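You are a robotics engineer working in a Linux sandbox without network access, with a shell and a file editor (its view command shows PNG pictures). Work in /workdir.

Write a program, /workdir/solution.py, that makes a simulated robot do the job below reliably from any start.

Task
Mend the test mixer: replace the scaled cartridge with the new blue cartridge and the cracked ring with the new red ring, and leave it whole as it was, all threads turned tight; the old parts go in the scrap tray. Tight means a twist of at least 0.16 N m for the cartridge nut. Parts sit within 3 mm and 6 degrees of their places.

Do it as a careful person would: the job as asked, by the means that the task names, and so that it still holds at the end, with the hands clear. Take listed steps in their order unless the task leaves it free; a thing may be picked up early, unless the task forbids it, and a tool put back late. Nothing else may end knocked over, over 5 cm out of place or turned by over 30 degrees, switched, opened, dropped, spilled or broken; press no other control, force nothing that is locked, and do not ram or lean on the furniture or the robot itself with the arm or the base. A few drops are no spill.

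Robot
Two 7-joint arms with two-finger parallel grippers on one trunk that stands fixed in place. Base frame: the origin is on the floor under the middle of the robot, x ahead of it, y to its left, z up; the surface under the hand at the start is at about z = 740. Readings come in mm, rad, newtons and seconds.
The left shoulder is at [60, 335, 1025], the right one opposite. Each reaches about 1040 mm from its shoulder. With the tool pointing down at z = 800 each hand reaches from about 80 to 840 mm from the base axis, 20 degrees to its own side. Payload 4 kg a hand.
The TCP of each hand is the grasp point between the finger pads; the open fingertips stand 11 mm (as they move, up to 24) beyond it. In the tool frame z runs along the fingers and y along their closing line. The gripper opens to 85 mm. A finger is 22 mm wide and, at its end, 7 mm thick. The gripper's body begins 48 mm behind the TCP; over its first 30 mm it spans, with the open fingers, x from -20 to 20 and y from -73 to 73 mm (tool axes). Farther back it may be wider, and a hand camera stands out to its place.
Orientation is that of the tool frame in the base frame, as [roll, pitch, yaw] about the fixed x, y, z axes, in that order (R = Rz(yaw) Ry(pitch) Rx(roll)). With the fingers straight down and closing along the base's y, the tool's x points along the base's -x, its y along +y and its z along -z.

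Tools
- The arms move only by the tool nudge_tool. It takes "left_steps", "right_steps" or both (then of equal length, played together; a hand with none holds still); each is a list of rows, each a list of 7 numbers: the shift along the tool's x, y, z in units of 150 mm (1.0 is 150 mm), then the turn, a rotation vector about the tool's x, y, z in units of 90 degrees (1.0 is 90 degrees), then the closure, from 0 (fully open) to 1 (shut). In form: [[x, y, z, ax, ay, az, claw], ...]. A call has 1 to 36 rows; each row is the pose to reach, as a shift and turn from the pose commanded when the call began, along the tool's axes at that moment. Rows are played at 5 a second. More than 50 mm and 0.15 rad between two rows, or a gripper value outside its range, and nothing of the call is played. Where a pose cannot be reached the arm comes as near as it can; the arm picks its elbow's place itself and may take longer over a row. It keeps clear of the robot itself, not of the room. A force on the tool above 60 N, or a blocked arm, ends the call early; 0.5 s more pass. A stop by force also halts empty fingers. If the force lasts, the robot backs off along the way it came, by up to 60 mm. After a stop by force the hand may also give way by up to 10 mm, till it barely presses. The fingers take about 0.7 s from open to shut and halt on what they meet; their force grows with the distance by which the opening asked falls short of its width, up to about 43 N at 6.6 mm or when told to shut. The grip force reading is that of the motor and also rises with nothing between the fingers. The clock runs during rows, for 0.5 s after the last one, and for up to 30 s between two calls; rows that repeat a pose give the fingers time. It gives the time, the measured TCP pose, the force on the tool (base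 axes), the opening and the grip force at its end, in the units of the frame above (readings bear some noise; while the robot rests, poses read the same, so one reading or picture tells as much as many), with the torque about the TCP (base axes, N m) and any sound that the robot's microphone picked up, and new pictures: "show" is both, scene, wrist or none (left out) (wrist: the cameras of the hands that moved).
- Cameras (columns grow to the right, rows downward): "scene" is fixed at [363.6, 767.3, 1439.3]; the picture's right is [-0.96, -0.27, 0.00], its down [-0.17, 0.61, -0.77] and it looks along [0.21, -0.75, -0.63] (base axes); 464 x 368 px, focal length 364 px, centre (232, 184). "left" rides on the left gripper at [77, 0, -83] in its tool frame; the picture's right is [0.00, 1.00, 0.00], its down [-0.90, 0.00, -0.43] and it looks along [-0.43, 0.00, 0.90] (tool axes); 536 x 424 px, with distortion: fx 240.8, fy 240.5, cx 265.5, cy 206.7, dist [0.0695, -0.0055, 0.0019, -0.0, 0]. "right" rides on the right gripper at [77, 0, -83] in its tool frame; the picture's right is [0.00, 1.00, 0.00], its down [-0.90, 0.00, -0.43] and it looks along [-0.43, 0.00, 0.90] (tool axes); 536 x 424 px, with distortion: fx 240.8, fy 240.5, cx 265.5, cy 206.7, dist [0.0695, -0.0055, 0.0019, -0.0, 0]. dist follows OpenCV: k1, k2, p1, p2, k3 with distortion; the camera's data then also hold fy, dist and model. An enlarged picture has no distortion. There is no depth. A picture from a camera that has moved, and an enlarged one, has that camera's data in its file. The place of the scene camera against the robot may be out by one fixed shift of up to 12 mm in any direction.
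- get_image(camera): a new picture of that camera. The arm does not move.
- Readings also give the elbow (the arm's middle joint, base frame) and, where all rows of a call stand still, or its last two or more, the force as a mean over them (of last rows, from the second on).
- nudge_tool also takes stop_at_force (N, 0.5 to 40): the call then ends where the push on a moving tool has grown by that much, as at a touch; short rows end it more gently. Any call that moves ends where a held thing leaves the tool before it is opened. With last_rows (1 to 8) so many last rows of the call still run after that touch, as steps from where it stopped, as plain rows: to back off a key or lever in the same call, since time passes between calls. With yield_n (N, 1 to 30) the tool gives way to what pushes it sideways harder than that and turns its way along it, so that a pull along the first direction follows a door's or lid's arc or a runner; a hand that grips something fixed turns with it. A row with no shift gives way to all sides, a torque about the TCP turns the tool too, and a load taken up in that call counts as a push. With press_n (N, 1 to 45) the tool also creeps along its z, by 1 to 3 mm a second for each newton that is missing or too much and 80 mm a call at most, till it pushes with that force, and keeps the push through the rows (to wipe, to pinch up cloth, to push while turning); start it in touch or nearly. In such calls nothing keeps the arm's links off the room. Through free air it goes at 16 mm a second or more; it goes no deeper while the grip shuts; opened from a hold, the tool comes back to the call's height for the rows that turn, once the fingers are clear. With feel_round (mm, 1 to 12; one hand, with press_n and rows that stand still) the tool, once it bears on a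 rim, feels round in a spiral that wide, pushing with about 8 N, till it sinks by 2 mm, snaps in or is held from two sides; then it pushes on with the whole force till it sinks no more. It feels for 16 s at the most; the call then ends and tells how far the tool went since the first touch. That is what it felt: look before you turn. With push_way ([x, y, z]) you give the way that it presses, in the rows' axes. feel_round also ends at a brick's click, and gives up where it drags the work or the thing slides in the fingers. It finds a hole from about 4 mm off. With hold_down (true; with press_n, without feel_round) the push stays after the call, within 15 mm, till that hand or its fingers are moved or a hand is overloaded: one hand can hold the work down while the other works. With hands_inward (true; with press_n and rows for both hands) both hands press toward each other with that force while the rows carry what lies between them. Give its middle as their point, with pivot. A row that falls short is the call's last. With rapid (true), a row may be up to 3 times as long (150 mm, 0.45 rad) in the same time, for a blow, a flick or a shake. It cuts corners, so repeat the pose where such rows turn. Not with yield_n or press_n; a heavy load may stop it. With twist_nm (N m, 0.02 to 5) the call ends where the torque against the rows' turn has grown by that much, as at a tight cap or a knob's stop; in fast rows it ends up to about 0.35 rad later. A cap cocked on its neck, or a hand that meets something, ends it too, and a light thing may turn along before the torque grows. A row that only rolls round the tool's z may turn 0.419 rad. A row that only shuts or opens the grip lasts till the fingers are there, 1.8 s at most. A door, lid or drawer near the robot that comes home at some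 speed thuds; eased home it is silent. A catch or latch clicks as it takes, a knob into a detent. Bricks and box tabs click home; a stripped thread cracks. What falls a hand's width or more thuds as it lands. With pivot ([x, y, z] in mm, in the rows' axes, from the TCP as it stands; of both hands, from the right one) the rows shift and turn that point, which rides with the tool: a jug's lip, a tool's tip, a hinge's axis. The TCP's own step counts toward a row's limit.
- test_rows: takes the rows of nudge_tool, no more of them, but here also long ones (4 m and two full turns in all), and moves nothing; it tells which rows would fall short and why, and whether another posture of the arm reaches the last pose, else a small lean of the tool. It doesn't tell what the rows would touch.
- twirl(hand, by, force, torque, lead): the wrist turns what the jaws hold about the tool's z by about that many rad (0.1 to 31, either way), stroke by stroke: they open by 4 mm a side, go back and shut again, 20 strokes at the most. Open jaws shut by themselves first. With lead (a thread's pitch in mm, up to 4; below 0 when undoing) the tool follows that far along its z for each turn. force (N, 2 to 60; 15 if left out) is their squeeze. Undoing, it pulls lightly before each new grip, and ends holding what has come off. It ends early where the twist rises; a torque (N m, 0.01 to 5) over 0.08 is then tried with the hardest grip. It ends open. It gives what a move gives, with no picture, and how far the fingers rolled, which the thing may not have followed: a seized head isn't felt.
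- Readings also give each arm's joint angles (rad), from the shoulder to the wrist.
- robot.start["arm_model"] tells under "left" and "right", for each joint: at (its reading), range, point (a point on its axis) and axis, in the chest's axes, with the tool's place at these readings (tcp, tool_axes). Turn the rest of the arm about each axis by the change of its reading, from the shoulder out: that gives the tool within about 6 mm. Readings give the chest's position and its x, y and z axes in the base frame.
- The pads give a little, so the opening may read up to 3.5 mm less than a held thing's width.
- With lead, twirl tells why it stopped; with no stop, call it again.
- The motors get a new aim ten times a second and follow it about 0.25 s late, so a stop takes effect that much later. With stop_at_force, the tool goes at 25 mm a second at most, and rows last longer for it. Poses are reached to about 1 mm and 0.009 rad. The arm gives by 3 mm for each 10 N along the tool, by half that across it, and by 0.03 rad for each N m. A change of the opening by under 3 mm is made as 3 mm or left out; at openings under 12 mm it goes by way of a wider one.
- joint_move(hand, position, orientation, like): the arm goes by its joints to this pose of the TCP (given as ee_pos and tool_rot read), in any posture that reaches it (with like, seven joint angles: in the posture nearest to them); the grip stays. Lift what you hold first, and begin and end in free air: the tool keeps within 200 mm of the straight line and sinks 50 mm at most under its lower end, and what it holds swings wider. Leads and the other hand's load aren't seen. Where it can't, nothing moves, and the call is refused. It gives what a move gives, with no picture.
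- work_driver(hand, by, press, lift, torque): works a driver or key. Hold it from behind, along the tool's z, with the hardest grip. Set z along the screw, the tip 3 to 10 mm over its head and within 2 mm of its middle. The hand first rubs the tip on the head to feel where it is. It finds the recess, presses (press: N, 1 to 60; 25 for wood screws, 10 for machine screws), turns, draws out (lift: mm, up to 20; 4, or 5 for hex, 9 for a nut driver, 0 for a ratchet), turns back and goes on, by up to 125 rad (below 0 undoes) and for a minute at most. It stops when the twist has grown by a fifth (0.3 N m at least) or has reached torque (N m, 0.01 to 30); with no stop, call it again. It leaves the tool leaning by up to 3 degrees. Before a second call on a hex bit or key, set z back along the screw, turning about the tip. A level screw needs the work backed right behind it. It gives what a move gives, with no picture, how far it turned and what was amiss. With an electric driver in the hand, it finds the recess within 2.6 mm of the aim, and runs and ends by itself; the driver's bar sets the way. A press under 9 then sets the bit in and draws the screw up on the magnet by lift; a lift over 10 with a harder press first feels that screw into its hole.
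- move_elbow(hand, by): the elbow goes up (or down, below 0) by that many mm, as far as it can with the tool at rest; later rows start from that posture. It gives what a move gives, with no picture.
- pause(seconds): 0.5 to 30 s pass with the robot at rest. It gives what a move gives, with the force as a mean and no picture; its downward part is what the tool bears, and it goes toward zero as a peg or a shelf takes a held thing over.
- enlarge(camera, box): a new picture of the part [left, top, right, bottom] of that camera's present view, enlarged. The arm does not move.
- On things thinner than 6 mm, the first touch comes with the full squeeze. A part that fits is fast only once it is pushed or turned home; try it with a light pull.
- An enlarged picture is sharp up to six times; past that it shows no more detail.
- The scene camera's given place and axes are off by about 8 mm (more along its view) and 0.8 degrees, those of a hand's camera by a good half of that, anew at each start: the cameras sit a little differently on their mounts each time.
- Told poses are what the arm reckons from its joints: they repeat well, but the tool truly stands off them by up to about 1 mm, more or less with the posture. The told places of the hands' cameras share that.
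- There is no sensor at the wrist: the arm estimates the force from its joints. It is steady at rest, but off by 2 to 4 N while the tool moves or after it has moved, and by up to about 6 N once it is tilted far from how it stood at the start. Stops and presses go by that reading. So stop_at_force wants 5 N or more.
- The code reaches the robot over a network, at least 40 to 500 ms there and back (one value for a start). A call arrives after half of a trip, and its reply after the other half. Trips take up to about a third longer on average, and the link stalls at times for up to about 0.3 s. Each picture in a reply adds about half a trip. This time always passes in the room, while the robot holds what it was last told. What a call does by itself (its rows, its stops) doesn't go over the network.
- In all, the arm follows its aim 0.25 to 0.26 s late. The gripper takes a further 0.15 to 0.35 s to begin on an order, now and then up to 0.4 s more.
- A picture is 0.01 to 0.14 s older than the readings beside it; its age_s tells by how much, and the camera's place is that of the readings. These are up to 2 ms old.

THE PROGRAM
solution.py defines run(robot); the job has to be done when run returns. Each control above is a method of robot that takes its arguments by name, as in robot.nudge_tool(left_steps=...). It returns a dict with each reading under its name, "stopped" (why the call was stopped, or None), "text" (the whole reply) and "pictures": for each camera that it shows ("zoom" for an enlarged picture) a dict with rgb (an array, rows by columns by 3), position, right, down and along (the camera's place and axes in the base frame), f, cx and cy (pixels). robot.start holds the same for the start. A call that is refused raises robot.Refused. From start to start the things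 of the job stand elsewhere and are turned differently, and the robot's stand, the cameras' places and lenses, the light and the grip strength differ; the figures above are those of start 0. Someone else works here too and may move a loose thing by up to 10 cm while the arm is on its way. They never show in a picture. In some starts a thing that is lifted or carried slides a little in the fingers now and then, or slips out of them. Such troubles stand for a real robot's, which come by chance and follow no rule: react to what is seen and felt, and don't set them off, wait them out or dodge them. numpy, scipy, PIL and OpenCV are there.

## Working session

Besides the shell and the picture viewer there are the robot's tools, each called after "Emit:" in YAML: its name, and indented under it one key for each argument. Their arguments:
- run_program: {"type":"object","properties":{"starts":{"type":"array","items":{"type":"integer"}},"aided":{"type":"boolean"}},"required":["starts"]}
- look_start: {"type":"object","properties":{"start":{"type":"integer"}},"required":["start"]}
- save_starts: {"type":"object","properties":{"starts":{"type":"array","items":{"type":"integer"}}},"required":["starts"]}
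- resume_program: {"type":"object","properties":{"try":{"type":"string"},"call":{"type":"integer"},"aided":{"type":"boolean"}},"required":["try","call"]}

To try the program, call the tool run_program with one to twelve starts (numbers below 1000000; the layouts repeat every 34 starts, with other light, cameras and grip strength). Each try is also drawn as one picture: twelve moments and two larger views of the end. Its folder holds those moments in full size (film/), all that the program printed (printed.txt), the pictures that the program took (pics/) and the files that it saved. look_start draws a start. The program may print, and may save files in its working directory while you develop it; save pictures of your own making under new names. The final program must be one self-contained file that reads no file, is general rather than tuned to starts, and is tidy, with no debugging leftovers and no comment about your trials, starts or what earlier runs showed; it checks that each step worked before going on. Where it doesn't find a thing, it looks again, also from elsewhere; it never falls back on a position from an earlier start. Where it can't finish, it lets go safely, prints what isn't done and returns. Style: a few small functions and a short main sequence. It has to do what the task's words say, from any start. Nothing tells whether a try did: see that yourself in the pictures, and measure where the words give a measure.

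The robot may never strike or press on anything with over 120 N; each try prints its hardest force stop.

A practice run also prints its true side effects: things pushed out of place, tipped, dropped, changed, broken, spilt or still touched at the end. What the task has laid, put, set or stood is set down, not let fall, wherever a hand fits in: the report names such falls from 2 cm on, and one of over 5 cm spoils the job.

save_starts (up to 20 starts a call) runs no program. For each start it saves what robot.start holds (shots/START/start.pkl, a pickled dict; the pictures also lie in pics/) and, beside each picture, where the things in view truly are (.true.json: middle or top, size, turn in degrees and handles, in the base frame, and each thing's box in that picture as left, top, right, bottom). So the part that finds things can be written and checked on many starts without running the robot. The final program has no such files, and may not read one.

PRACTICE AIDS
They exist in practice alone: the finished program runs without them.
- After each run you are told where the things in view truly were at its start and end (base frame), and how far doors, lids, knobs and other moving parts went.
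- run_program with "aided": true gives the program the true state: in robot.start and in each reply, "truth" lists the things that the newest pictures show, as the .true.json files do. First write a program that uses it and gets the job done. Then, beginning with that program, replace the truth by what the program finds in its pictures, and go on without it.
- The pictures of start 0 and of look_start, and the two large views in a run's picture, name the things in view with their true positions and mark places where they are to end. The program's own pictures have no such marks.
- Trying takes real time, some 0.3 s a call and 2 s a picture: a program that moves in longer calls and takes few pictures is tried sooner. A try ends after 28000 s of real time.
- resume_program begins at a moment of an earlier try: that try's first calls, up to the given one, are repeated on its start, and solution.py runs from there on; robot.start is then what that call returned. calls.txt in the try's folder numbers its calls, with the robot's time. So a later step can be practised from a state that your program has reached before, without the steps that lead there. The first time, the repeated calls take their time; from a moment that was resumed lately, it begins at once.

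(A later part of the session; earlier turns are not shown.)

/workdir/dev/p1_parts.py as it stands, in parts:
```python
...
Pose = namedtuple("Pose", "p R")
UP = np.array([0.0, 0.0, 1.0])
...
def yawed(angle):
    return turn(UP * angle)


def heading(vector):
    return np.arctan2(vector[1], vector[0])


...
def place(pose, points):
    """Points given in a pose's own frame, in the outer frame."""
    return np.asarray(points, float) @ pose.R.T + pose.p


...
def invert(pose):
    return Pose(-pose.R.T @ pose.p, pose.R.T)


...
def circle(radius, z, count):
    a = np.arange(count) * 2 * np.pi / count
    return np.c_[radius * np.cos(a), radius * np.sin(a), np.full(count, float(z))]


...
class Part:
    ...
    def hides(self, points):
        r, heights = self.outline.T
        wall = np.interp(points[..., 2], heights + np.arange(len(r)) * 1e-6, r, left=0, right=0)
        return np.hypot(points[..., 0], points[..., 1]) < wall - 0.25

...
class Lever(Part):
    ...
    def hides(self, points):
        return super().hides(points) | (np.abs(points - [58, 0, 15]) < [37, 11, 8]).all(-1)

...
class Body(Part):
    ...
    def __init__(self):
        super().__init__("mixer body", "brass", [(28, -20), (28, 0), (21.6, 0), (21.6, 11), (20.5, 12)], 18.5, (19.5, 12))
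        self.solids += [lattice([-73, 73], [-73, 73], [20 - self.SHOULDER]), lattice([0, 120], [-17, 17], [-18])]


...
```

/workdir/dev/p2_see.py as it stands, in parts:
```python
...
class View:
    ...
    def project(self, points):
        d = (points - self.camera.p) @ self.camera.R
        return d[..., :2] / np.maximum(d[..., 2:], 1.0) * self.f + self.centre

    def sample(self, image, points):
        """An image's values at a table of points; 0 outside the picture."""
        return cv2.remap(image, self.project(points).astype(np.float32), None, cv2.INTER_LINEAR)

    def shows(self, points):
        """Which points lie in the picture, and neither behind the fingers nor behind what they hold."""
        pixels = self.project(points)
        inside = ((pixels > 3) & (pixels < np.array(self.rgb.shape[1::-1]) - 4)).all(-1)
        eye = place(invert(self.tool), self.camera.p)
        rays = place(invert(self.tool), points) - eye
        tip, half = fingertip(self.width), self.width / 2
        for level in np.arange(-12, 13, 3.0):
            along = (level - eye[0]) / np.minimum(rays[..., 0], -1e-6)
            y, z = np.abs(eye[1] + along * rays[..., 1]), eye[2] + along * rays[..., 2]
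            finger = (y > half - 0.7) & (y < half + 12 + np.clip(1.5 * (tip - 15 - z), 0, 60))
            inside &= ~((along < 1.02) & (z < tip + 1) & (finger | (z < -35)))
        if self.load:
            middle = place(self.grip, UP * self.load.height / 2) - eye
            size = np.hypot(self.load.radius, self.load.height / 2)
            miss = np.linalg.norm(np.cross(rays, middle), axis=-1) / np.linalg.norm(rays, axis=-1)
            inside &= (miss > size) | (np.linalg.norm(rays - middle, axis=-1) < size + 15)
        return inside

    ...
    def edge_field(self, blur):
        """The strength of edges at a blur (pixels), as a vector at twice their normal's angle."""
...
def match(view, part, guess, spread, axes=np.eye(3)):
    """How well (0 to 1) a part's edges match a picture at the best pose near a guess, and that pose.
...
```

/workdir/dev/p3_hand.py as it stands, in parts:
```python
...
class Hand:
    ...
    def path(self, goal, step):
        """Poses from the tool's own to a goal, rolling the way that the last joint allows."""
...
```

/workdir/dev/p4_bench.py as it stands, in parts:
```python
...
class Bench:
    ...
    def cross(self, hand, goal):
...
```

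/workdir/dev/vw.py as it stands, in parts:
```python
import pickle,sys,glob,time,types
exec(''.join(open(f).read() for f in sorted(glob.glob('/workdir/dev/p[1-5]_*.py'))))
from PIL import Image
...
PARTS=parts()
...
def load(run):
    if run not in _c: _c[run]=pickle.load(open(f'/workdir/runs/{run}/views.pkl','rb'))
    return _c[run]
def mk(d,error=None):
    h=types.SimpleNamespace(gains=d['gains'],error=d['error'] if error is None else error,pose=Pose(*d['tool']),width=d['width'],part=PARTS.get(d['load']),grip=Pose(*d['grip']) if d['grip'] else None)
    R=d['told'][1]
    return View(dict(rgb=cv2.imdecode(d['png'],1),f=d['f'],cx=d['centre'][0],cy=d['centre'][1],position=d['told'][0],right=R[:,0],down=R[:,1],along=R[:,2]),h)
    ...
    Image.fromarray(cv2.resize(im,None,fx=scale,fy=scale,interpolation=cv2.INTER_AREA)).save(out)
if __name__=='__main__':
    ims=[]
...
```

View /tmp/a.png

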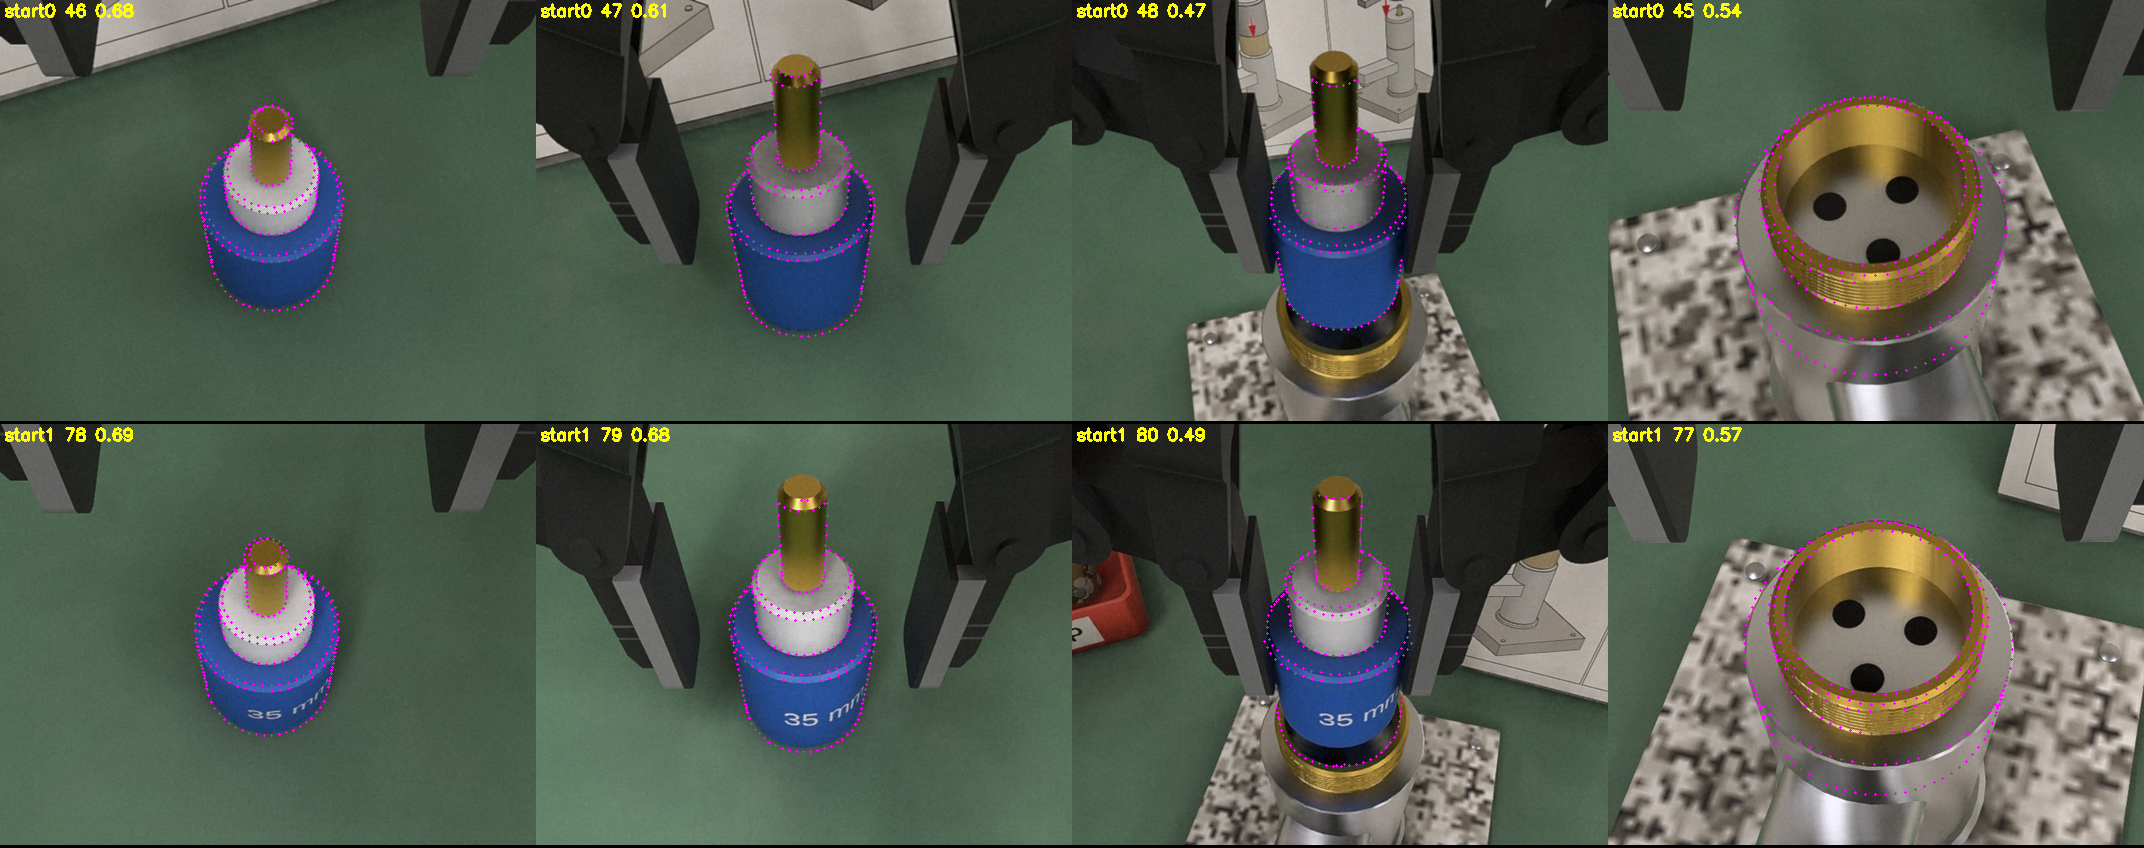

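```bash
cd /workdir; sed -i 's/(finger | (z < -35)))/(finger | (z < -47)))/' dev/p2_see.py; cat > dev/dims.py <<'E'
import sys; sys.path.insert(0,'/workdir/dev')
from vw import *
from scipy.optimize import minimize
def collect(runs,names):
    out=[]
    for run in runs:
        for d in load(run):
            for f in d['fits']:
                if f['name'] in names and f['ok'] and not (d['load']==f['name']) and d['error'].any():
                    t=f['true']
                    z=852 if f['name']=='mixer body' else t[2]
                    if t is not None and (t[3]>0 or np.linalg.norm(f['pose'][0]-t[:3])>5): continue
                    yaw=heading(f['pose'][1][:,0])
                    out.append([mk(d),Pose(np.r_[f['pose'][0][:2],z],yawed(yaw)),run,d['n'],d['side'],f['pose'][0][2]-z])
    return out
def sc(v,pose,pts,tan,blur=0.3):
    if not len(pts): return np.zeros(0)
    W=place(pose,pts); scale=v.f/np.linalg.norm(v.camera.p-pose.p)
    al=v.project(place(pose,pts+0.1*tan))-v.project(W); dd=2*np.arctan2(al[:,0],-al[:,1])
    F=v.sample(v.edge_field(round(blur*scale*4)/4),W[None])[0]
    return F[:,0]*np.cos(dd)+F[:,1]*np.sin(dd)
def refit(items,part):
    for it in items:
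        s,p=match(it[0],part,it[1],(1.5,1.5,0,0,0,0.02 if isinstance(part,(Lever,Tray)) else 0)); it[1]=p; it.append(s)
def scan(items,part,r0,z0,dr=1.6,dz=3.0):
    rs=np.arange(r0-dr,r0+dr+.01,.2); zs=np.arange(z0-dz,z0+dz+.01,.25)
    S=np.zeros((len(zs),len(rs))); N=0
    for it in items:
        v,pose=it[:2]; eye=place(invert(pose),v.camera.p)
        rim=circle(r0,z0,72); rays=(eye-rim)/np.linalg.norm(eye-rim,axis=1,keepdims=True)
        keep=~part.hides(rim[:,None]+rays[:,None]*np.arange(1.0,70,1.5)[:,None]).any(1)&v.shows(place(pose,rim))
        if not keep.any(): continue
        u=circle(1,0,72)[keep]; tan=np.cross(UP,u)
        P=(u[None,None]*rs[None,:,None,None]+UP*zs[:,None,None,None]); T=np.broadcast_to(tan,P.shape)
        S+=np.array([sc(v,pose,P[i].reshape(-1,3),T[i].reshape(-1,3)).reshape(len(rs),-1).sum(1) for i in range(len(zs))]); N+=keep.sum()
    if not N: return
    S/=N
    from scipy.ndimage import maximum_filter
    pk=np.argwhere((S==maximum_filter(S,3))); pk=sorted(pk,key=lambda ij:-S[tuple(ij)])[:3]
    print(f'   rim {r0:.1f},{z0:.1f} now {S[len(zs)//2,len(rs)//2]:.2f} n{N}:',' '.join(f'({rs[j]:.1f},{zs[i]:.2f}) {S[i,j]:.2f}' for i,j in pk))
if __name__=='__main__':
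    runs=[r.split('/')[-2] for p in sys.argv[1].split(',') for r in sorted(glob.glob(f'/workdir/runs/{p}*/views.pkl'))]
    for name in sys.argv[2:]:
        part=PARTS[name]; items=collect(runs,[name])[:60]
        if not items: continue
        refit(items,part)
        print(name,len(items),'score %.3f'%np.mean([it[-1] for it in items]),'zerr %.2f +- %.2f'%(np.mean([it[5] for it in items]),np.std([it[5] for it in items])))
        if isinstance(part,Tray): continue
        for r,z in list(part.outline)+[(part.bore,part.height)]*(part.bore>0): scan(items,part,r,z)
E
python3 dev/dims.py 015 "blue cartridge" "scaled cartridge" "cracked ring" "red ring" "cartridge nut" shroud lever "mixer body" "scrap tray"
```

```text
blue cartridge 60 score 0.626 zerr 1.14 +- 0.68
   rim 16.3,0.0 now 0.68 n28: (17.1,2.25) 0.76 (15.3,-0.25) 0.75 (17.3,-3.00) 0.21
   rim 17.5,1.3 now 0.60 n2104: (17.7,3.55) 0.65
   rim 17.5,34.8 now 0.68 n3631: (17.5,34.05) 0.75 (16.7,35.80) 0.57 (17.9,32.30) 0.54
   rim 16.4,36.0 now 0.46 n3525: (17.4,34.00) 0.76 (16.8,35.75) 0.57 (14.8,39.00) 0.27
   rim 11.0,36.0 now 0.86 n2272: (11.0,35.50) 0.88 (11.2,36.00) 0.88
   rim 11.0,47.0 now 0.76 n3712: (11.0,47.00) 0.76 (10.0,48.50) 0.47
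   rim 10.0,48.0 now 0.40 n3659: (11.0,47.00) 0.78 (10.0,48.50) 0.48 (8.8,45.00) 0.06
   rim 4.5,48.0 now 0.71 n2563: (4.3,48.25) 0.74
   rim 4.5,66.2 now 0.56 n4234: (4.5,66.70) 0.64 (3.1,68.20) 0.56
   rim 3.3,67.4 now 0.23 n4320: (4.5,66.65) 0.63 (3.1,68.15) 0.56 (1.7,64.90) 0.16
scaled cartridge 12 score 0.517 zerr 0.37 +- 0.55
   rim 16.3,0.0 now -0.20 n17: (17.7,-2.00) 0.62 (16.7,-3.00) 0.60 (14.9,2.75) 0.03
   rim 17.5,1.3 now 0.30 n422: (16.9,4.30) 0.45 (15.9,-1.70) 0.32 (17.1,-0.20) 0.31
   rim 17.5,34.8 now 0.63 n716: (17.3,34.30) 0.68 (16.9,35.80) 0.49
   rim 16.4,36.0 now 0.48 n696: (17.4,34.25) 0.70 (16.8,35.75) 0.51 (14.8,39.00) 0.26
   rim 11.0,36.0 now 0.56 n459: (11.0,36.00) 0.56 (10.8,34.25) 0.46 (11.8,35.50) 0.41
   rim 11.0,47.0 now 0.62 n737: (11.0,47.00) 0.62 (9.8,48.50) 0.40 (12.6,44.25) 0.24
   rim 10.0,48.0 now 0.31 n729: (11.0,47.00) 0.64 (9.8,48.50) 0.41 (8.6,51.00) 0.11
   rim 4.5,48.0 now 0.62 n513: (4.1,48.25) 0.69
   rim 4.5,66.2 now 0.49 n839: (4.5,66.70) 0.62 (3.1,68.20) 0.48 (4.5,63.20) 0.15
   rim 3.3,67.4 now 0.11 n864: (4.5,66.90) 0.61 (3.1,68.15) 0.48 (2.9,64.40) 0.15
cracked ring 12 score 0.626 zerr -2.04 +- 0.57
   rim 17.0,0.0 now 0.63 n423: (17.0,0.75) 0.68 (17.2,1.25) 0.68
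   rim 17.0,10.0 now 0.62 n864: (16.8,9.25) 0.72 (18.6,7.00) 0.30
   rim 11.3,10.0 now 0.78 n864: (11.3,10.00) 0.78
red ring 4 score 0.827 zerr -1.11 +- 0.34
   rim 17.0,0.0 now 0.74 n156: (17.2,1.25) 0.80
   rim 17.0,10.0 now 0.83 n288: (16.8,9.50) 0.85
   rim 11.3,10.0 now 0.88 n288: (11.3,10.00) 0.88 (12.9,12.75) 0.38 (12.9,7.25) 0.33
cartridge nut 12 score 0.609 zerr -0.07 +- 0.92
   rim 24.6,0.0 now 0.62 n384: (24.8,0.50) 0.65 (24.0,-1.75) 0.53 (26.2,-3.00) 0.24
   rim 24.6,36.0 now 0.69 n864: (24.4,35.75) 0.71
   rim 11.5,36.0 now 0.53 n864: (11.5,36.25) 0.54
shroud 12 score 0.554 zerr -0.18 +- 1.08
   rim 28.0,0.0 now 0.40 n368: (28.0,0.00) 0.40 (29.0,1.75) 0.24 (29.2,2.25) 0.24
   rim 28.0,49.7 now 0.54 n793: (28.2,48.70) 0.61 (26.4,50.95) 0.16 (26.4,52.70) 0.08
   rim 25.7,52.0 now 0.62 n864: (25.5,52.25) 0.66 (27.3,50.25) 0.15 (27.3,49.00) 0.14
   rim 7.5,52.0 now 0.67 n864: (7.5,52.00) 0.67 (9.1,52.25) -0.10
lever 12 score 0.604 zerr -0.47 +- 1.13
   rim 26.0,0.0 now 0.69 n215: (26.2,0.75) 0.69 (26.0,0.00) 0.69 (27.6,-3.00) 0.19
   rim 26.0,22.3 now 0.54 n830: (24.4,24.05) 0.58 (26.0,21.80) 0.58
   rim 24.3,24.0 now 0.63 n864: (23.9,24.50) 0.69 (25.9,22.00) 0.56
mixer body 19 score 0.533 zerr 0.20 +- 1.33
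   rim 28.0,-20.0 now -0.04 n585: (29.2,-23.00) 0.31 (28.6,-18.00) -0.02 (28.2,-18.75) -0.02
   rim 28.0,0.0 now 0.47 n1133: (27.8,-2.00) 0.65 (26.4,2.00) 0.28
   rim 21.6,0.0 now 0.71 n633: (21.6,-1.50) 0.77 (21.4,-2.25) 0.76 (23.2,-3.00) 0.19
   rim 21.6,11.0 now 0.71 n1368: (20.4,12.50) 0.74 (21.4,11.00) 0.73
   rim 20.5,12.0 now 0.70 n1368: (20.3,12.50) 0.73 (21.3,11.00) 0.72 (19.3,14.50) 0.65
   rim 18.5,12.0 now 0.75 n1368: (18.5,12.25) 0.76 (20.1,12.50) 0.68 (19.3,14.50) 0.65
scrap tray 10 score 0.601 zerr 1.51 +- 0.67
```

```bash
cd /workdir; cat > dev/dims2.py <<'E'
import sys; sys.path.insert(0,'/workdir/dev')
from dims import *
INIT={'blue cartridge':([(17.5,3),(17.5,34),(16.5,35.5),(11,35.5),(11,46.8),(9.8,48.2),(4.5,48.2),(4.5,66.4),(3.1,67.8)],0),
 'ring':([(16.9,0.5),(16.8,9.6)],11.3),'cartridge nut':([(24.6,0),(24.5,36)],11.5),'shroud':([(28,0),(28,49.2),(25.5,52)],7.5),
 'lever':([(26,0),(26,22),(24,24.2)],0),'mixer body':([(28,-2),(21.6,-2),(21.5,11),(20.4,12.3)],18.5)}
runs=[r.split('/')[-2] for p in sys.argv[1].split(',') for r in sorted(glob.glob(f'/workdir/runs/{p}*/views.pkl'))]
data={}
for k,(o,b) in INIT.items():
    names={'ring':['cracked ring','red ring'],'blue cartridge':['blue cartridge','scaled cartridge']}.get(k,[k])
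    part=PARTS[names[0]]; part.outline=np.array(o,float); part.bore=b; part.height=part.outline[-1,1]
    it=collect(runs,names); data[k]=(part,it[::max(1,len(it)//30)])
for rnd in range(2):
    res={}
    for k,(part,items) in data.items():
        for it in items:
            s,p=match(it[0],part,it[1],(1.5,1.5,1.5,0,0,0.02 if k=='lever' else 0)); res.setdefault((it[2],it[4]),[]).append((k,p.p[2]-it[1].p[2],s,p.p))
    for k in data:
        e=[(x[1],x[2]) for v in res.values() for x in v if x[0]==k]; print(k,'zerr %.2f +- %.2f score %.2f'%(np.mean(e,0)[0],np.std(e,0)[0],np.mean(e,0)[1]))
    for key,v in res.items():
        print(key,' '.join('%s %.1f'%(k[:6],np.mean([x[1] for x in v if x[0]==k])) for k in data if any(x[0]==k for x in v)), ' | '.join('%s %s'%(k[:6],np.mean([x[3][:2] for x in v if x[0]==k and x[3][2]>840],0)) for k in data if any(x[0]==k and x[3][2]>840 for x in v)))
    if rnd: break
    for k,(part,items) in data.items():
        refit(items,part); print(k)
        for r,z in list(part.outline)+[(part.bore,part.height)]*(part.bore>0): scan(items,part,r,z,0.8,1.25)
    break
E
python3 dev/dims2.py 015
```

```text
blue cartridge zerr 0.46 +- 0.88 score 0.70
ring zerr -0.13 +- 0.42 score 0.76
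cartridge nut zerr -0.07 +- 1.08 score 0.67
shroud zerr 0.26 +- 1.06 score 0.65
lever zerr 0.04 +- 0.98 score 0.77
mixer body zerr -0.45 +- 1.28 score 0.73
('015_start0', 'left') blue c 0.2 ring -0.7 cartri -0.1 shroud 0.1 lever -0.2 blue c [629.14   0.67] | ring [630.13   0.58] | cartri [629.54   0.58] | shroud [629.44   0.44] | lever [629.52   0.74]
('015_start0', 'right') blue c 1.5 ring 0.5 mixer  1.0 mixer  [631.57   0.04]
('015_start1', 'left') blue c 0.8 ring 0.1 mixer  -0.4 blue c [632.69   3.57] | ring [630.31   0.1 ] | mixer  [631.38   0.53]
('015_start1', 'right') blue c 1.3 cartri 0.8 shroud 1.5 lever 1.0 mixer  0.1 blue c [629.72   0.19] | cartri [629.62   0.1 ] | shroud [629.32   0.02] | lever [629.41  -0.09] | mixer  [631.09  -0.59]
('015_start2', 'left') blue c 0.8 ring -0.1 cartri 0.7 shroud 0.7 lever 0.6 mixer  -0.4 blue c [679.58  49.83] | ring [679.98  50.24] | cartri [679.46  50.17] | shroud [680.16  50.43] | lever [679.75  50.22] | mixer  [681.39  50.3 ]
('015_start2', 'right') blue c 0.4 mixer  -0.2 mixer  [682.71  49.98]
('015_start8', 'right') blue c -0.8 cartri -1.7 shroud -1.3 lever -1.3 mixer  -2.7 blue c [ 682.26 -108.6 ] | cartri [ 679.88 -101.56] | shroud [ 679.81 -101.57] | lever [ 679.62 -101.6 ] | mixer  [ 681.25 -101.94]
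('015_start8', 'left') blue c -0.0 ring -0.1 ring [679.74 -99.41]
blue cartridge
   rim 17.5,3.0 now 0.63 n1158: (17.5,3.25) 0.63
   rim 17.5,34.0 now 0.75 n1983: (17.5,34.00) 0.75 (16.7,35.25) 0.54
   rim 16.5,35.5 now 0.53 n1937: (17.3,34.25) 0.71 (16.7,35.50) 0.55
   rim 11.0,35.5 now 0.85 n1250: (11.0,35.50) 0.85
   rim 11.0,46.8 now 0.76 n2047: (11.0,46.80) 0.76 (10.2,48.05) 0.37
   rim 9.8,48.2 now 0.47 n2024: (10.6,46.95) 0.51 (10.0,48.45) 0.48
   rim 4.5,48.2 now 0.72 n1409: (4.3,48.20) 0.74
   rim 4.5,66.4 now 0.64 n2298: (4.5,66.65) 0.65
   rim 3.1,67.8 now 0.54 n2376: (3.1,68.05) 0.56 (3.9,66.55) 0.26
ring
   rim 16.9,0.5 now 0.71 n584: (17.1,1.00) 0.72 (17.3,1.50) 0.72
   rim 16.8,9.6 now 0.75 n1152: (16.8,9.35) 0.76
   rim 11.3,9.6 now 0.80 n1152: (11.3,9.85) 0.82
cartridge nut
   rim 24.6,0.0 now 0.62 n384: (24.8,0.50) 0.65
   rim 24.5,36.0 now 0.71 n864: (24.5,36.00) 0.71 (24.1,36.50) 0.69
   rim 11.5,36.0 now 0.53 n864: (11.5,36.25) 0.54
shroud
   rim 28.0,0.0 now 0.39 n368: (27.8,-0.75) 0.39 (28.0,-0.25) 0.39
   rim 28.0,49.2 now 0.57 n778: (28.2,48.95) 0.60
   rim 25.5,52.0 now 0.63 n864: (25.5,52.25) 0.65
   rim 7.5,52.0 now 0.68 n864: (7.5,52.25) 0.70
lever
   rim 26.0,0.0 now 0.68 n214: (26.0,0.25) 0.69 (26.2,1.00) 0.69
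   rim 26.0,22.0 now 0.68 n691: (26.0,21.75) 0.68
   rim 24.0,24.2 now 0.69 n864: (24.0,24.45) 0.70
mixer body
   rim 28.0,-2.0 now 0.65 n1048: (28.0,-2.50) 0.66
   rim 21.6,-2.0 now 0.76 n644: (21.6,-1.75) 0.77 (21.8,-1.00) 0.76
   rim 21.5,11.0 now 0.73 n1368: (21.5,11.00) 0.73 (20.7,12.25) 0.69
   rim 20.4,12.3 now 0.74 n1368: (20.4,12.55) 0.74 (21.2,11.05) 0.72 (19.6,13.55) 0.57
   rim 18.5,12.3 now 0.76 n1368: (18.5,12.05) 0.76 (19.1,13.55) 0.60
```

```bash
cd /workdir/dev; ls; cat build.sh; cat p1_parts.py p2_see.py
```

```text
build.sh
dims.py
dims2.py
e1.py
e2.py
harness.py
lib.py
mont.py
p1_parts.py
p2_see.py
p3_hand.py
p4_bench.py
p5_job.py
vw.py
x1.py
x2.py
#!/bin/bash
cd /workdir
if [ "$1" = final ]; then cat dev/p[1-5]_*.py > solution.py; else cat dev/p[1-5]_*.py dev/harness.py $1 > solution.py; fi
python3 -c "import ast;ast.parse(open('solution.py').read())" && python3 -m pyflakes solution.py 2>/dev/null | head; wc -l solution.py
"""Mend the test mixer: take it apart, swap its cartridge and ring, and build it up again.

Lengths are in mm and angles in rad, in the base frame unless told otherwise. A pose is a
position and a rotation matrix. A thing's pose is the middle of its foot, with z along its axis.
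"""
import itertools
from collections import namedtuple

import cv2
import numpy as np
from scipy.optimize import least_squares
from scipy.spatial.transform import Rotation

Pose = namedtuple("Pose", "p R")
UP = np.array([0.0, 0.0, 1.0])
TABLE = 740.0
TIGHT = 0.4  # N m, for the cartridge nut
PITCH = 1.5  # of its thread
TRIES = 5  # for each step of the job


class Trouble(Exception):
    """A step did not work out."""


# ---------------------------------------------------------------- geometry

def turn(vector):
    return Rotation.from_rotvec(vector).as_matrix()


def yawed(angle):
    return turn(UP * angle)


def heading(vector):
    return np.arctan2(vector[1], vector[0])


def nearest_angle(angle, to):
    return to + (angle - to + np.pi) % (2 * np.pi) - np.pi


def lifted(pose, by):
    return Pose(pose.p + UP * by, pose.R)


def place(pose, points):
    """Points given in a pose's own frame, in the outer frame."""
    return np.asarray(points, float) @ pose.R.T + pose.p


def compose(outer, inner):
    return Pose(place(outer, inner.p), outer.R @ inner.R)


def invert(pose):
    return Pose(-pose.R.T @ pose.p, pose.R.T)


def gap(a, b):
    """The distance and the angle between two poses."""
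    return np.linalg.norm(a.p - b.p), Rotation.from_matrix(a.R.T @ b.R).magnitude()


def apart(a, b):
    """The level distance between two poses."""
    return np.linalg.norm((a.p - b.p)[:2])


def slant(pose):
    """The angle between a pose's z axis and the vertical."""
    return np.arccos(np.clip(pose.R[2, 2], -1, 1))


def spun(pose, count=24):
    """A pose, turned about its own z axis in even steps."""
    return [Pose(pose.p, pose.R @ yawed(2 * np.pi * k / count)) for k in range(count)]


def lattice(*axes):
    return np.stack(np.meshgrid(*axes, indexing="ij"), -1).reshape(-1, len(axes)).astype(float)


def circle(radius, z, count):
    a = np.arange(count) * 2 * np.pi / count
    return np.c_[radius * np.cos(a), radius * np.sin(a), np.full(count, float(z))]


def fingertip(width):
    """How far the fingertips stand beyond the TCP at an opening."""
    return np.interp(width, [20, 35, 45, 56, 70, 85], [24.4, 23.2, 22.0, 20.2, 16.5, 11.1])


# ---------------------------------------------------------------- the things

class Part:
    """A turned part of the mixer.

    outline: (radius, height) of its outer edges, from the foot up; bore: the radius of the hole
    in its top; patch: (radius, height) of a circle that shows its colour; tips: how far over its
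    foot the fingertips go; pinch: the height of the middle of the pads' touch; seat: its foot's
    height over the body's shoulder when fitted; mouth: that height where its close fit begins;
    clear: where it is free of the mixer; push: the force that sends it home.
    """

    def __init__(self, name, colour, outline, bore, patch, tips=0, pinch=0, seat=0, mouth=0, clear=74, push=0):
        self.name, self.colour, self.outline = name, colour, np.array(outline, float)
        self.bore, self.patch, self.tips, self.pinch = bore, circle(*patch, 24), tips, pinch
        self.seat, self.mouth, self.clear, self.push = seat, mouth, clear, push
        self.radius, self.height = self.outline.max(0)
        self.solids = [np.vstack([circle(r, z, 16) for r, z in outline])]  # convex pieces
        self.pose, self.fitted = None, False

    def strokes(self, eye):
        """Points on the edges that may show from an eye, and their tangents; all in the part's frame."""
        rims = [(r, z) for r, z in self.outline] + [(self.bore, self.height)] * (self.bore > 0)
        strokes = [(rim, np.cross(UP, rim)) for rim in (circle(r, z, int(10 + 2.5 * r)) for r, z in rims)]
        for (r, low), (r_above, high) in zip(self.outline, self.outline[1:]):
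            if r == r_above and np.hypot(*eye[:2]) > r:
                for a in heading(eye) + np.array([-1, 1]) * np.arccos(r / np.hypot(*eye[:2])):
                    strokes.append(line(*lattice([r * np.cos(a)], [r * np.sin(a)], [low + 1.5, high - 1.5])))
        return strokes

    def hides(self, points):
        r, heights = self.outline.T
        wall = np.interp(points[..., 2], heights + np.arange(len(r)) * 1e-6, r, left=0, right=0)
        return np.hypot(points[..., 0], points[..., 1]) < wall - 0.25

    def turns(self, pose):
        """The poses that count as the same as one."""
        return spun(pose)

    def grips(self, leans):
        """The ways to hold the part, as its poses in the tool frame."""
        for lean in leans:
            R = turn([0, lean, 0]) @ DOWN
            beyond = (self.pinch - self.tips - 11 * abs(np.sin(lean))) / np.cos(lean)
            yield Pose(UP * (fingertip(2 * self.radius) - beyond) - R @ (UP * self.pinch), R)


class Lever(Part):
    """A hub with a handle along its x, and a red and a blue dot on top."""
    DOTS = np.array([[4.0, -7.5, 24.4], [4.0, 7.5, 24.4]])

    def __init__(self):
        super().__init__("lever", "grey", [(26, 0), (26, 22.3), (24.3, 24)], 0, (18, 24),
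                         tips=3, pinch=13, seat=52, mouth=67.5, clear=76, push=28)
        self.solids.append(lattice(np.linspace(20, 95, 6), [-12, 12], [6, 24]))

    def strokes(self, eye):
        rim = circle(4, 0, 24)
        return super().strokes(eye) + [(rim + dot, np.cross(UP, rim)) for dot in self.DOTS]

    def hides(self, points):
        return super().hides(points) | (np.abs(points - [58, 0, 15]) < [37, 11, 8]).all(-1)

    def turns(self, pose):
        return [pose]

    def grips(self, leans):
        for grip, yaw in itertools.product(super().grips(leans), (0, -0.3, 0.3, np.pi, np.pi - 0.3, np.pi + 0.3)):
            yield Pose(grip.p, grip.R @ yawed(yaw))


class Body(Part):
    """The mixer's body from its shoulder, with the spout along its x and the plate below."""
    SHOULDER = 112.0  # over the table

    def __init__(self):
        super().__init__("mixer body", "brass", [(28, -20), (28, 0), (21.6, 0), (21.6, 11), (20.5, 12)], 18.5, (19.5, 12))
        self.solids += [lattice([-73, 73], [-73, 73], [20 - self.SHOULDER]), lattice([0, 120], [-17, 17], [-18])]


class Tray(Part):
    """The scrap tray; the edges of its rim tell where it stands."""
    FLOOR = 4.0

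    def __init__(self):
        super().__init__("scrap tray", "red", [(75, 0), (75, 35)], 0, (50, 4), pinch=30)
        self.rims = [np.array([[1, 1, 1], [-1, 1, 1], [-1, -1, 1], [1, -1, 1]]) * [x, y, 35.0] for x, y in ((65, 60), (61, 56))]
        self.solids = [np.vstack([rim[[k - 1, k]] for rim in self.rims]) for k in range(4)]

    def strokes(self, eye):
        return [line(rim[k - 1], rim[k]) for rim in self.rims for k in range(4)]

    def hides(self, points):
        return np.zeros(points.shape[:-1], bool)


def line(a, b):
    points = np.linspace(a, b, int(np.linalg.norm(b - a) / 2.5) + 2)
    return points, np.tile(b - a, (len(points), 1))


def cartridge(name, colour):
    outline = [(16.3, 0), (17.5, 1.3), (17.5, 34.8), (16.4, 36), (11, 36), (11, 47), (10, 48),
               (4.5, 48), (4.5, 66.2), (3.3, 67.4)]
    return Part(name, colour, outline, 0, (14, 36), tips=16, pinch=25, seat=0, mouth=12, clear=20, push=15)


def ring(name, colour):
    return Part(name, colour, [(17, 0), (17, 10)], 11.3, (14, 10), tips=2, pinch=6, seat=38, mouth=48, push=10)


def nut():
    return Part("cartridge nut", "brass", [(24.6, 0), (24.6, 36)], 11.5, (18, 36),
                tips=12, pinch=24, seat=2, mouth=16, push=6)


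def shroud():
    return Part("shroud", "grey", [(28, 0), (28, 49.7), (25.7, 52)], 7.5, (17, 52),
                tips=19, pinch=35, seat=0, mouth=38, push=25)


# ---------------------------------------------------------------- pictures

def camera_pose(picture):
    return Pose(np.array(picture["position"], float), np.c_[picture["right"], picture["down"], picture["along"]])


def corrected(camera, error):
    return compose(camera, Pose(error[:3], turn(error[3:])))


def table_gains(rgb):
    """Gains that take a camera's colour cast out, from a picture that mostly shows the green table."""
    height, width = rgb.shape[:2]
    return np.array([95, 120, 98]) / np.median(rgb[height // 7:height * 3 // 5, width // 5:-width // 5], (0, 1))


class View:
    """An enlarged (so undistorted) picture of a hand's camera, with the mount's error taken out."""

    def __init__(self, picture, hand):
        self.rgb = (picture["rgb"] * hand.gains).astype(np.float32)
        self.f, self.centre = picture["f"], np.array([picture["cx"], picture["cy"]])
        self.told = camera_pose(picture)
        self.camera = corrected(self.told, hand.error)
        self.tool, self.width, self.load, self.grip = hand.pose, hand.width, hand.part, hand.grip
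        self.fields = {}

    def project(self, points):
        d = (points - self.camera.p) @ self.camera.R
        return d[..., :2] / np.maximum(d[..., 2:], 1.0) * self.f + self.centre

    def sample(self, image, points):
        """An image's values at a table of points; 0 outside the picture."""
        return cv2.remap(image, self.project(points).astype(np.float32), None, cv2.INTER_LINEAR)

    def shows(self, points):
        """Which points lie in the picture, and neither behind the fingers nor behind what they hold."""
        pixels = self.project(points)
        inside = ((pixels > 3) & (pixels < np.array(self.rgb.shape[1::-1]) - 4)).all(-1)
        eye = place(invert(self.tool), self.camera.p)
        rays = place(invert(self.tool), points) - eye
        tip, half = fingertip(self.width), self.width / 2
        for level in np.arange(-12, 13, 3.0):
            along = (level - eye[0]) / np.minimum(rays[..., 0], -1e-6)
            y, z = np.abs(eye[1] + along * rays[..., 1]), eye[2] + along * rays[..., 2]
            finger = (y > half - 0.7) & (y < half + 12 + np.clip(1.5 * (tip - 15 - z), 0, 60))
            inside &= ~((along < 1.02) & (z < tip + 1) & (finger | (z < -47)))
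        if self.load:
            middle = place(self.grip, UP * self.load.height / 2) - eye
            size = np.hypot(self.load.radius, self.load.height / 2)
            miss = np.linalg.norm(np.cross(rays, middle), axis=-1) / np.linalg.norm(rays, axis=-1)
            inside &= (miss > size) | (np.linalg.norm(rays - middle, axis=-1) < size + 15)
        return inside

    def mask(self, colour):
        """1 where the picture has a colour, else 0."""
        r, g, b = cv2.split(np.log(cv2.GaussianBlur(self.rgb, (0, 0), 0.9) + 2))
        r, b = r - g, b - g
        green = (r < -0.11) & (b < -0.07) & (b - r < 0.3) & (g > 3)
        red = (r > 0.42) & (b > -0.45 * r - 0.1)
        blue = (b - r > 0.35) & (b > 0.08)
        brass = (b < -0.42) & (r > 0) & ~red
        tan = (r - b > 0.2) & (r > 0.04) & ~red
        return {"green": green, "red": red, "blue": blue, "brass": brass, "tan": tan,
                "grey": ~(green | red | blue | brass)}[colour].astype(np.float32)

    def blobs(self, colour, z, least, most):
        """The middles of a colour's patches at the height z whose areas lie in a range (mm²)."""
        _, _, stats, pixels = cv2.connectedComponentsWithStats(self.mask(colour).astype(np.uint8))
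        rays = np.c_[(pixels[1:] - self.centre) / self.f, np.ones(len(pixels) - 1)] @ self.camera.R.T
        depth = (z - self.camera.p[2]) / np.minimum(rays[:, 2], -1e-6)
        area = stats[1:, cv2.CC_STAT_AREA] * (depth / self.f) ** 2 / np.linalg.norm(rays, axis=1)
        return (self.camera.p + rays * depth[:, None])[(area > least) & (area < most)]

    def dot_pairs(self, z):
        """The pairs of a red and a blue dot, as on the lever, at the height z."""
        pairs = itertools.product(self.blobs("red", z, 12, 90), self.blobs("blue", z, 12, 90))
        return [np.array(pair) for pair in pairs if 11 < np.linalg.norm(pair[0] - pair[1]) < 19]

    def edge_field(self, blur):
        """The strength of edges at a blur (pixels), as a vector at twice their normal's angle."""
        blur = round(max(blur, 1.0), 1)
        if blur not in self.fields:
            image = cv2.GaussianBlur(np.sqrt(self.rgb), (0, 0), blur)
            gx, gy = (cv2.Sobel(image, cv2.CV_32F, *axis) * blur / 8 for axis in ((1, 0), (0, 1)))
            xx, xy, yy = (gx * gx).sum(2), (gx * gy).sum(2), (gy * gy).sum(2)
            size = np.sqrt(xx + yy) + 1e-6
            self.fields[blur] = np.dstack([xx - yy, 2 * xy]) / (size * (size + 0.2))[..., None]
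        return self.fields[blur]


def visible_edges(view, part, pose):
    """Points on the edges that a part shows in a view, and their tangents, in the part's frame."""
    eye = place(invert(pose), view.camera.p)
    points, tangents = map(np.vstack, zip(*part.strokes(eye)))
    rays = (eye - points) / np.linalg.norm(eye - points, axis=1, keepdims=True)
    hidden = part.hides(points[:, None] + rays[:, None] * np.arange(1.0, 70, 1.5)[:, None]).any(1)
    keep = ~hidden & view.shows(place(pose, points))
    return points[keep], tangents[keep] / np.linalg.norm(tangents[keep], axis=1, keepdims=True)


def match(view, part, guess, spread, axes=np.eye(3)):
    """How well (0 to 1) a part's edges match a picture at the best pose near a guess, and that pose.

    spread: how far the guess may be out along and about the given axes. The search draws poses
    at random, and narrows down on the best of them while the picture gets sharper.
    """
    pivot, spread = UP * part.pinch, np.array(spread, float) + 1e-6
    dice, mean, scatter = np.random.default_rng(0), np.zeros(6), np.eye(6)
    scale = view.f / np.linalg.norm(view.camera.p - place(guess, pivot))

    def poses(draws):
        R = turn((draws * spread)[..., 3:] @ axes.T) @ guess.R
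        return Pose(place(guess, pivot) + (draws * spread)[..., :3] @ axes.T - R @ pivot, R)

    for blur in (1.6, 1.1, 0.8, 0.55, 0.55, 0.4, 0.4, 0.28, 0.28, 0.2, 0.2, 0.2, 0.2):
        pose = poses(mean)
        points, tangents = visible_edges(view, part, pose)
        if len(points) < 40:
            return 0.0, pose
        along = view.project(place(pose, points + 0.1 * tangents)) - view.project(place(pose, points))
        double = 2 * np.arctan2(along[:, 0], -along[:, 1])
        draws = dice.multivariate_normal(mean, scatter, 2500 if blur > 1 else 500)
        p, R = poses(draws)
        field = view.sample(view.edge_field(blur * scale), points @ R.transpose(0, 2, 1) + p[:, None])
        scores = (field[..., 0] * np.cos(double) + field[..., 1] * np.sin(double)).mean(1)
        best = np.argsort(0.002 * (draws ** 2).sum(1) - scores)[:25]
        shift, mean = draws[best] - mean, np.average(draws[best], 0, np.arange(25, 0, -1) ** 2)
        scatter = 0.8 * np.cov(draws[best].T) + 0.15 * shift.T @ shift / 25 + 0.1 * scatter
    return scores[best[0]], poses(mean)


def recognise(view, part, guesses, spread, axes=np.eye(3)):
    """A part's pose near one of some guesses; None unless both its edges and its colour show."""
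    score, pose = max((match(view, part, guess, spread, axes) for guess in guesses), key=lambda m: m[0], default=(0, None))
    if score < 0.4:
        return None
    patch = place(pose, part.patch)
    patch = patch[view.shows(patch)]
    return pose if len(patch) and view.sample(view.mask(part.colour), patch[None]).mean() > 0.35 else None
```

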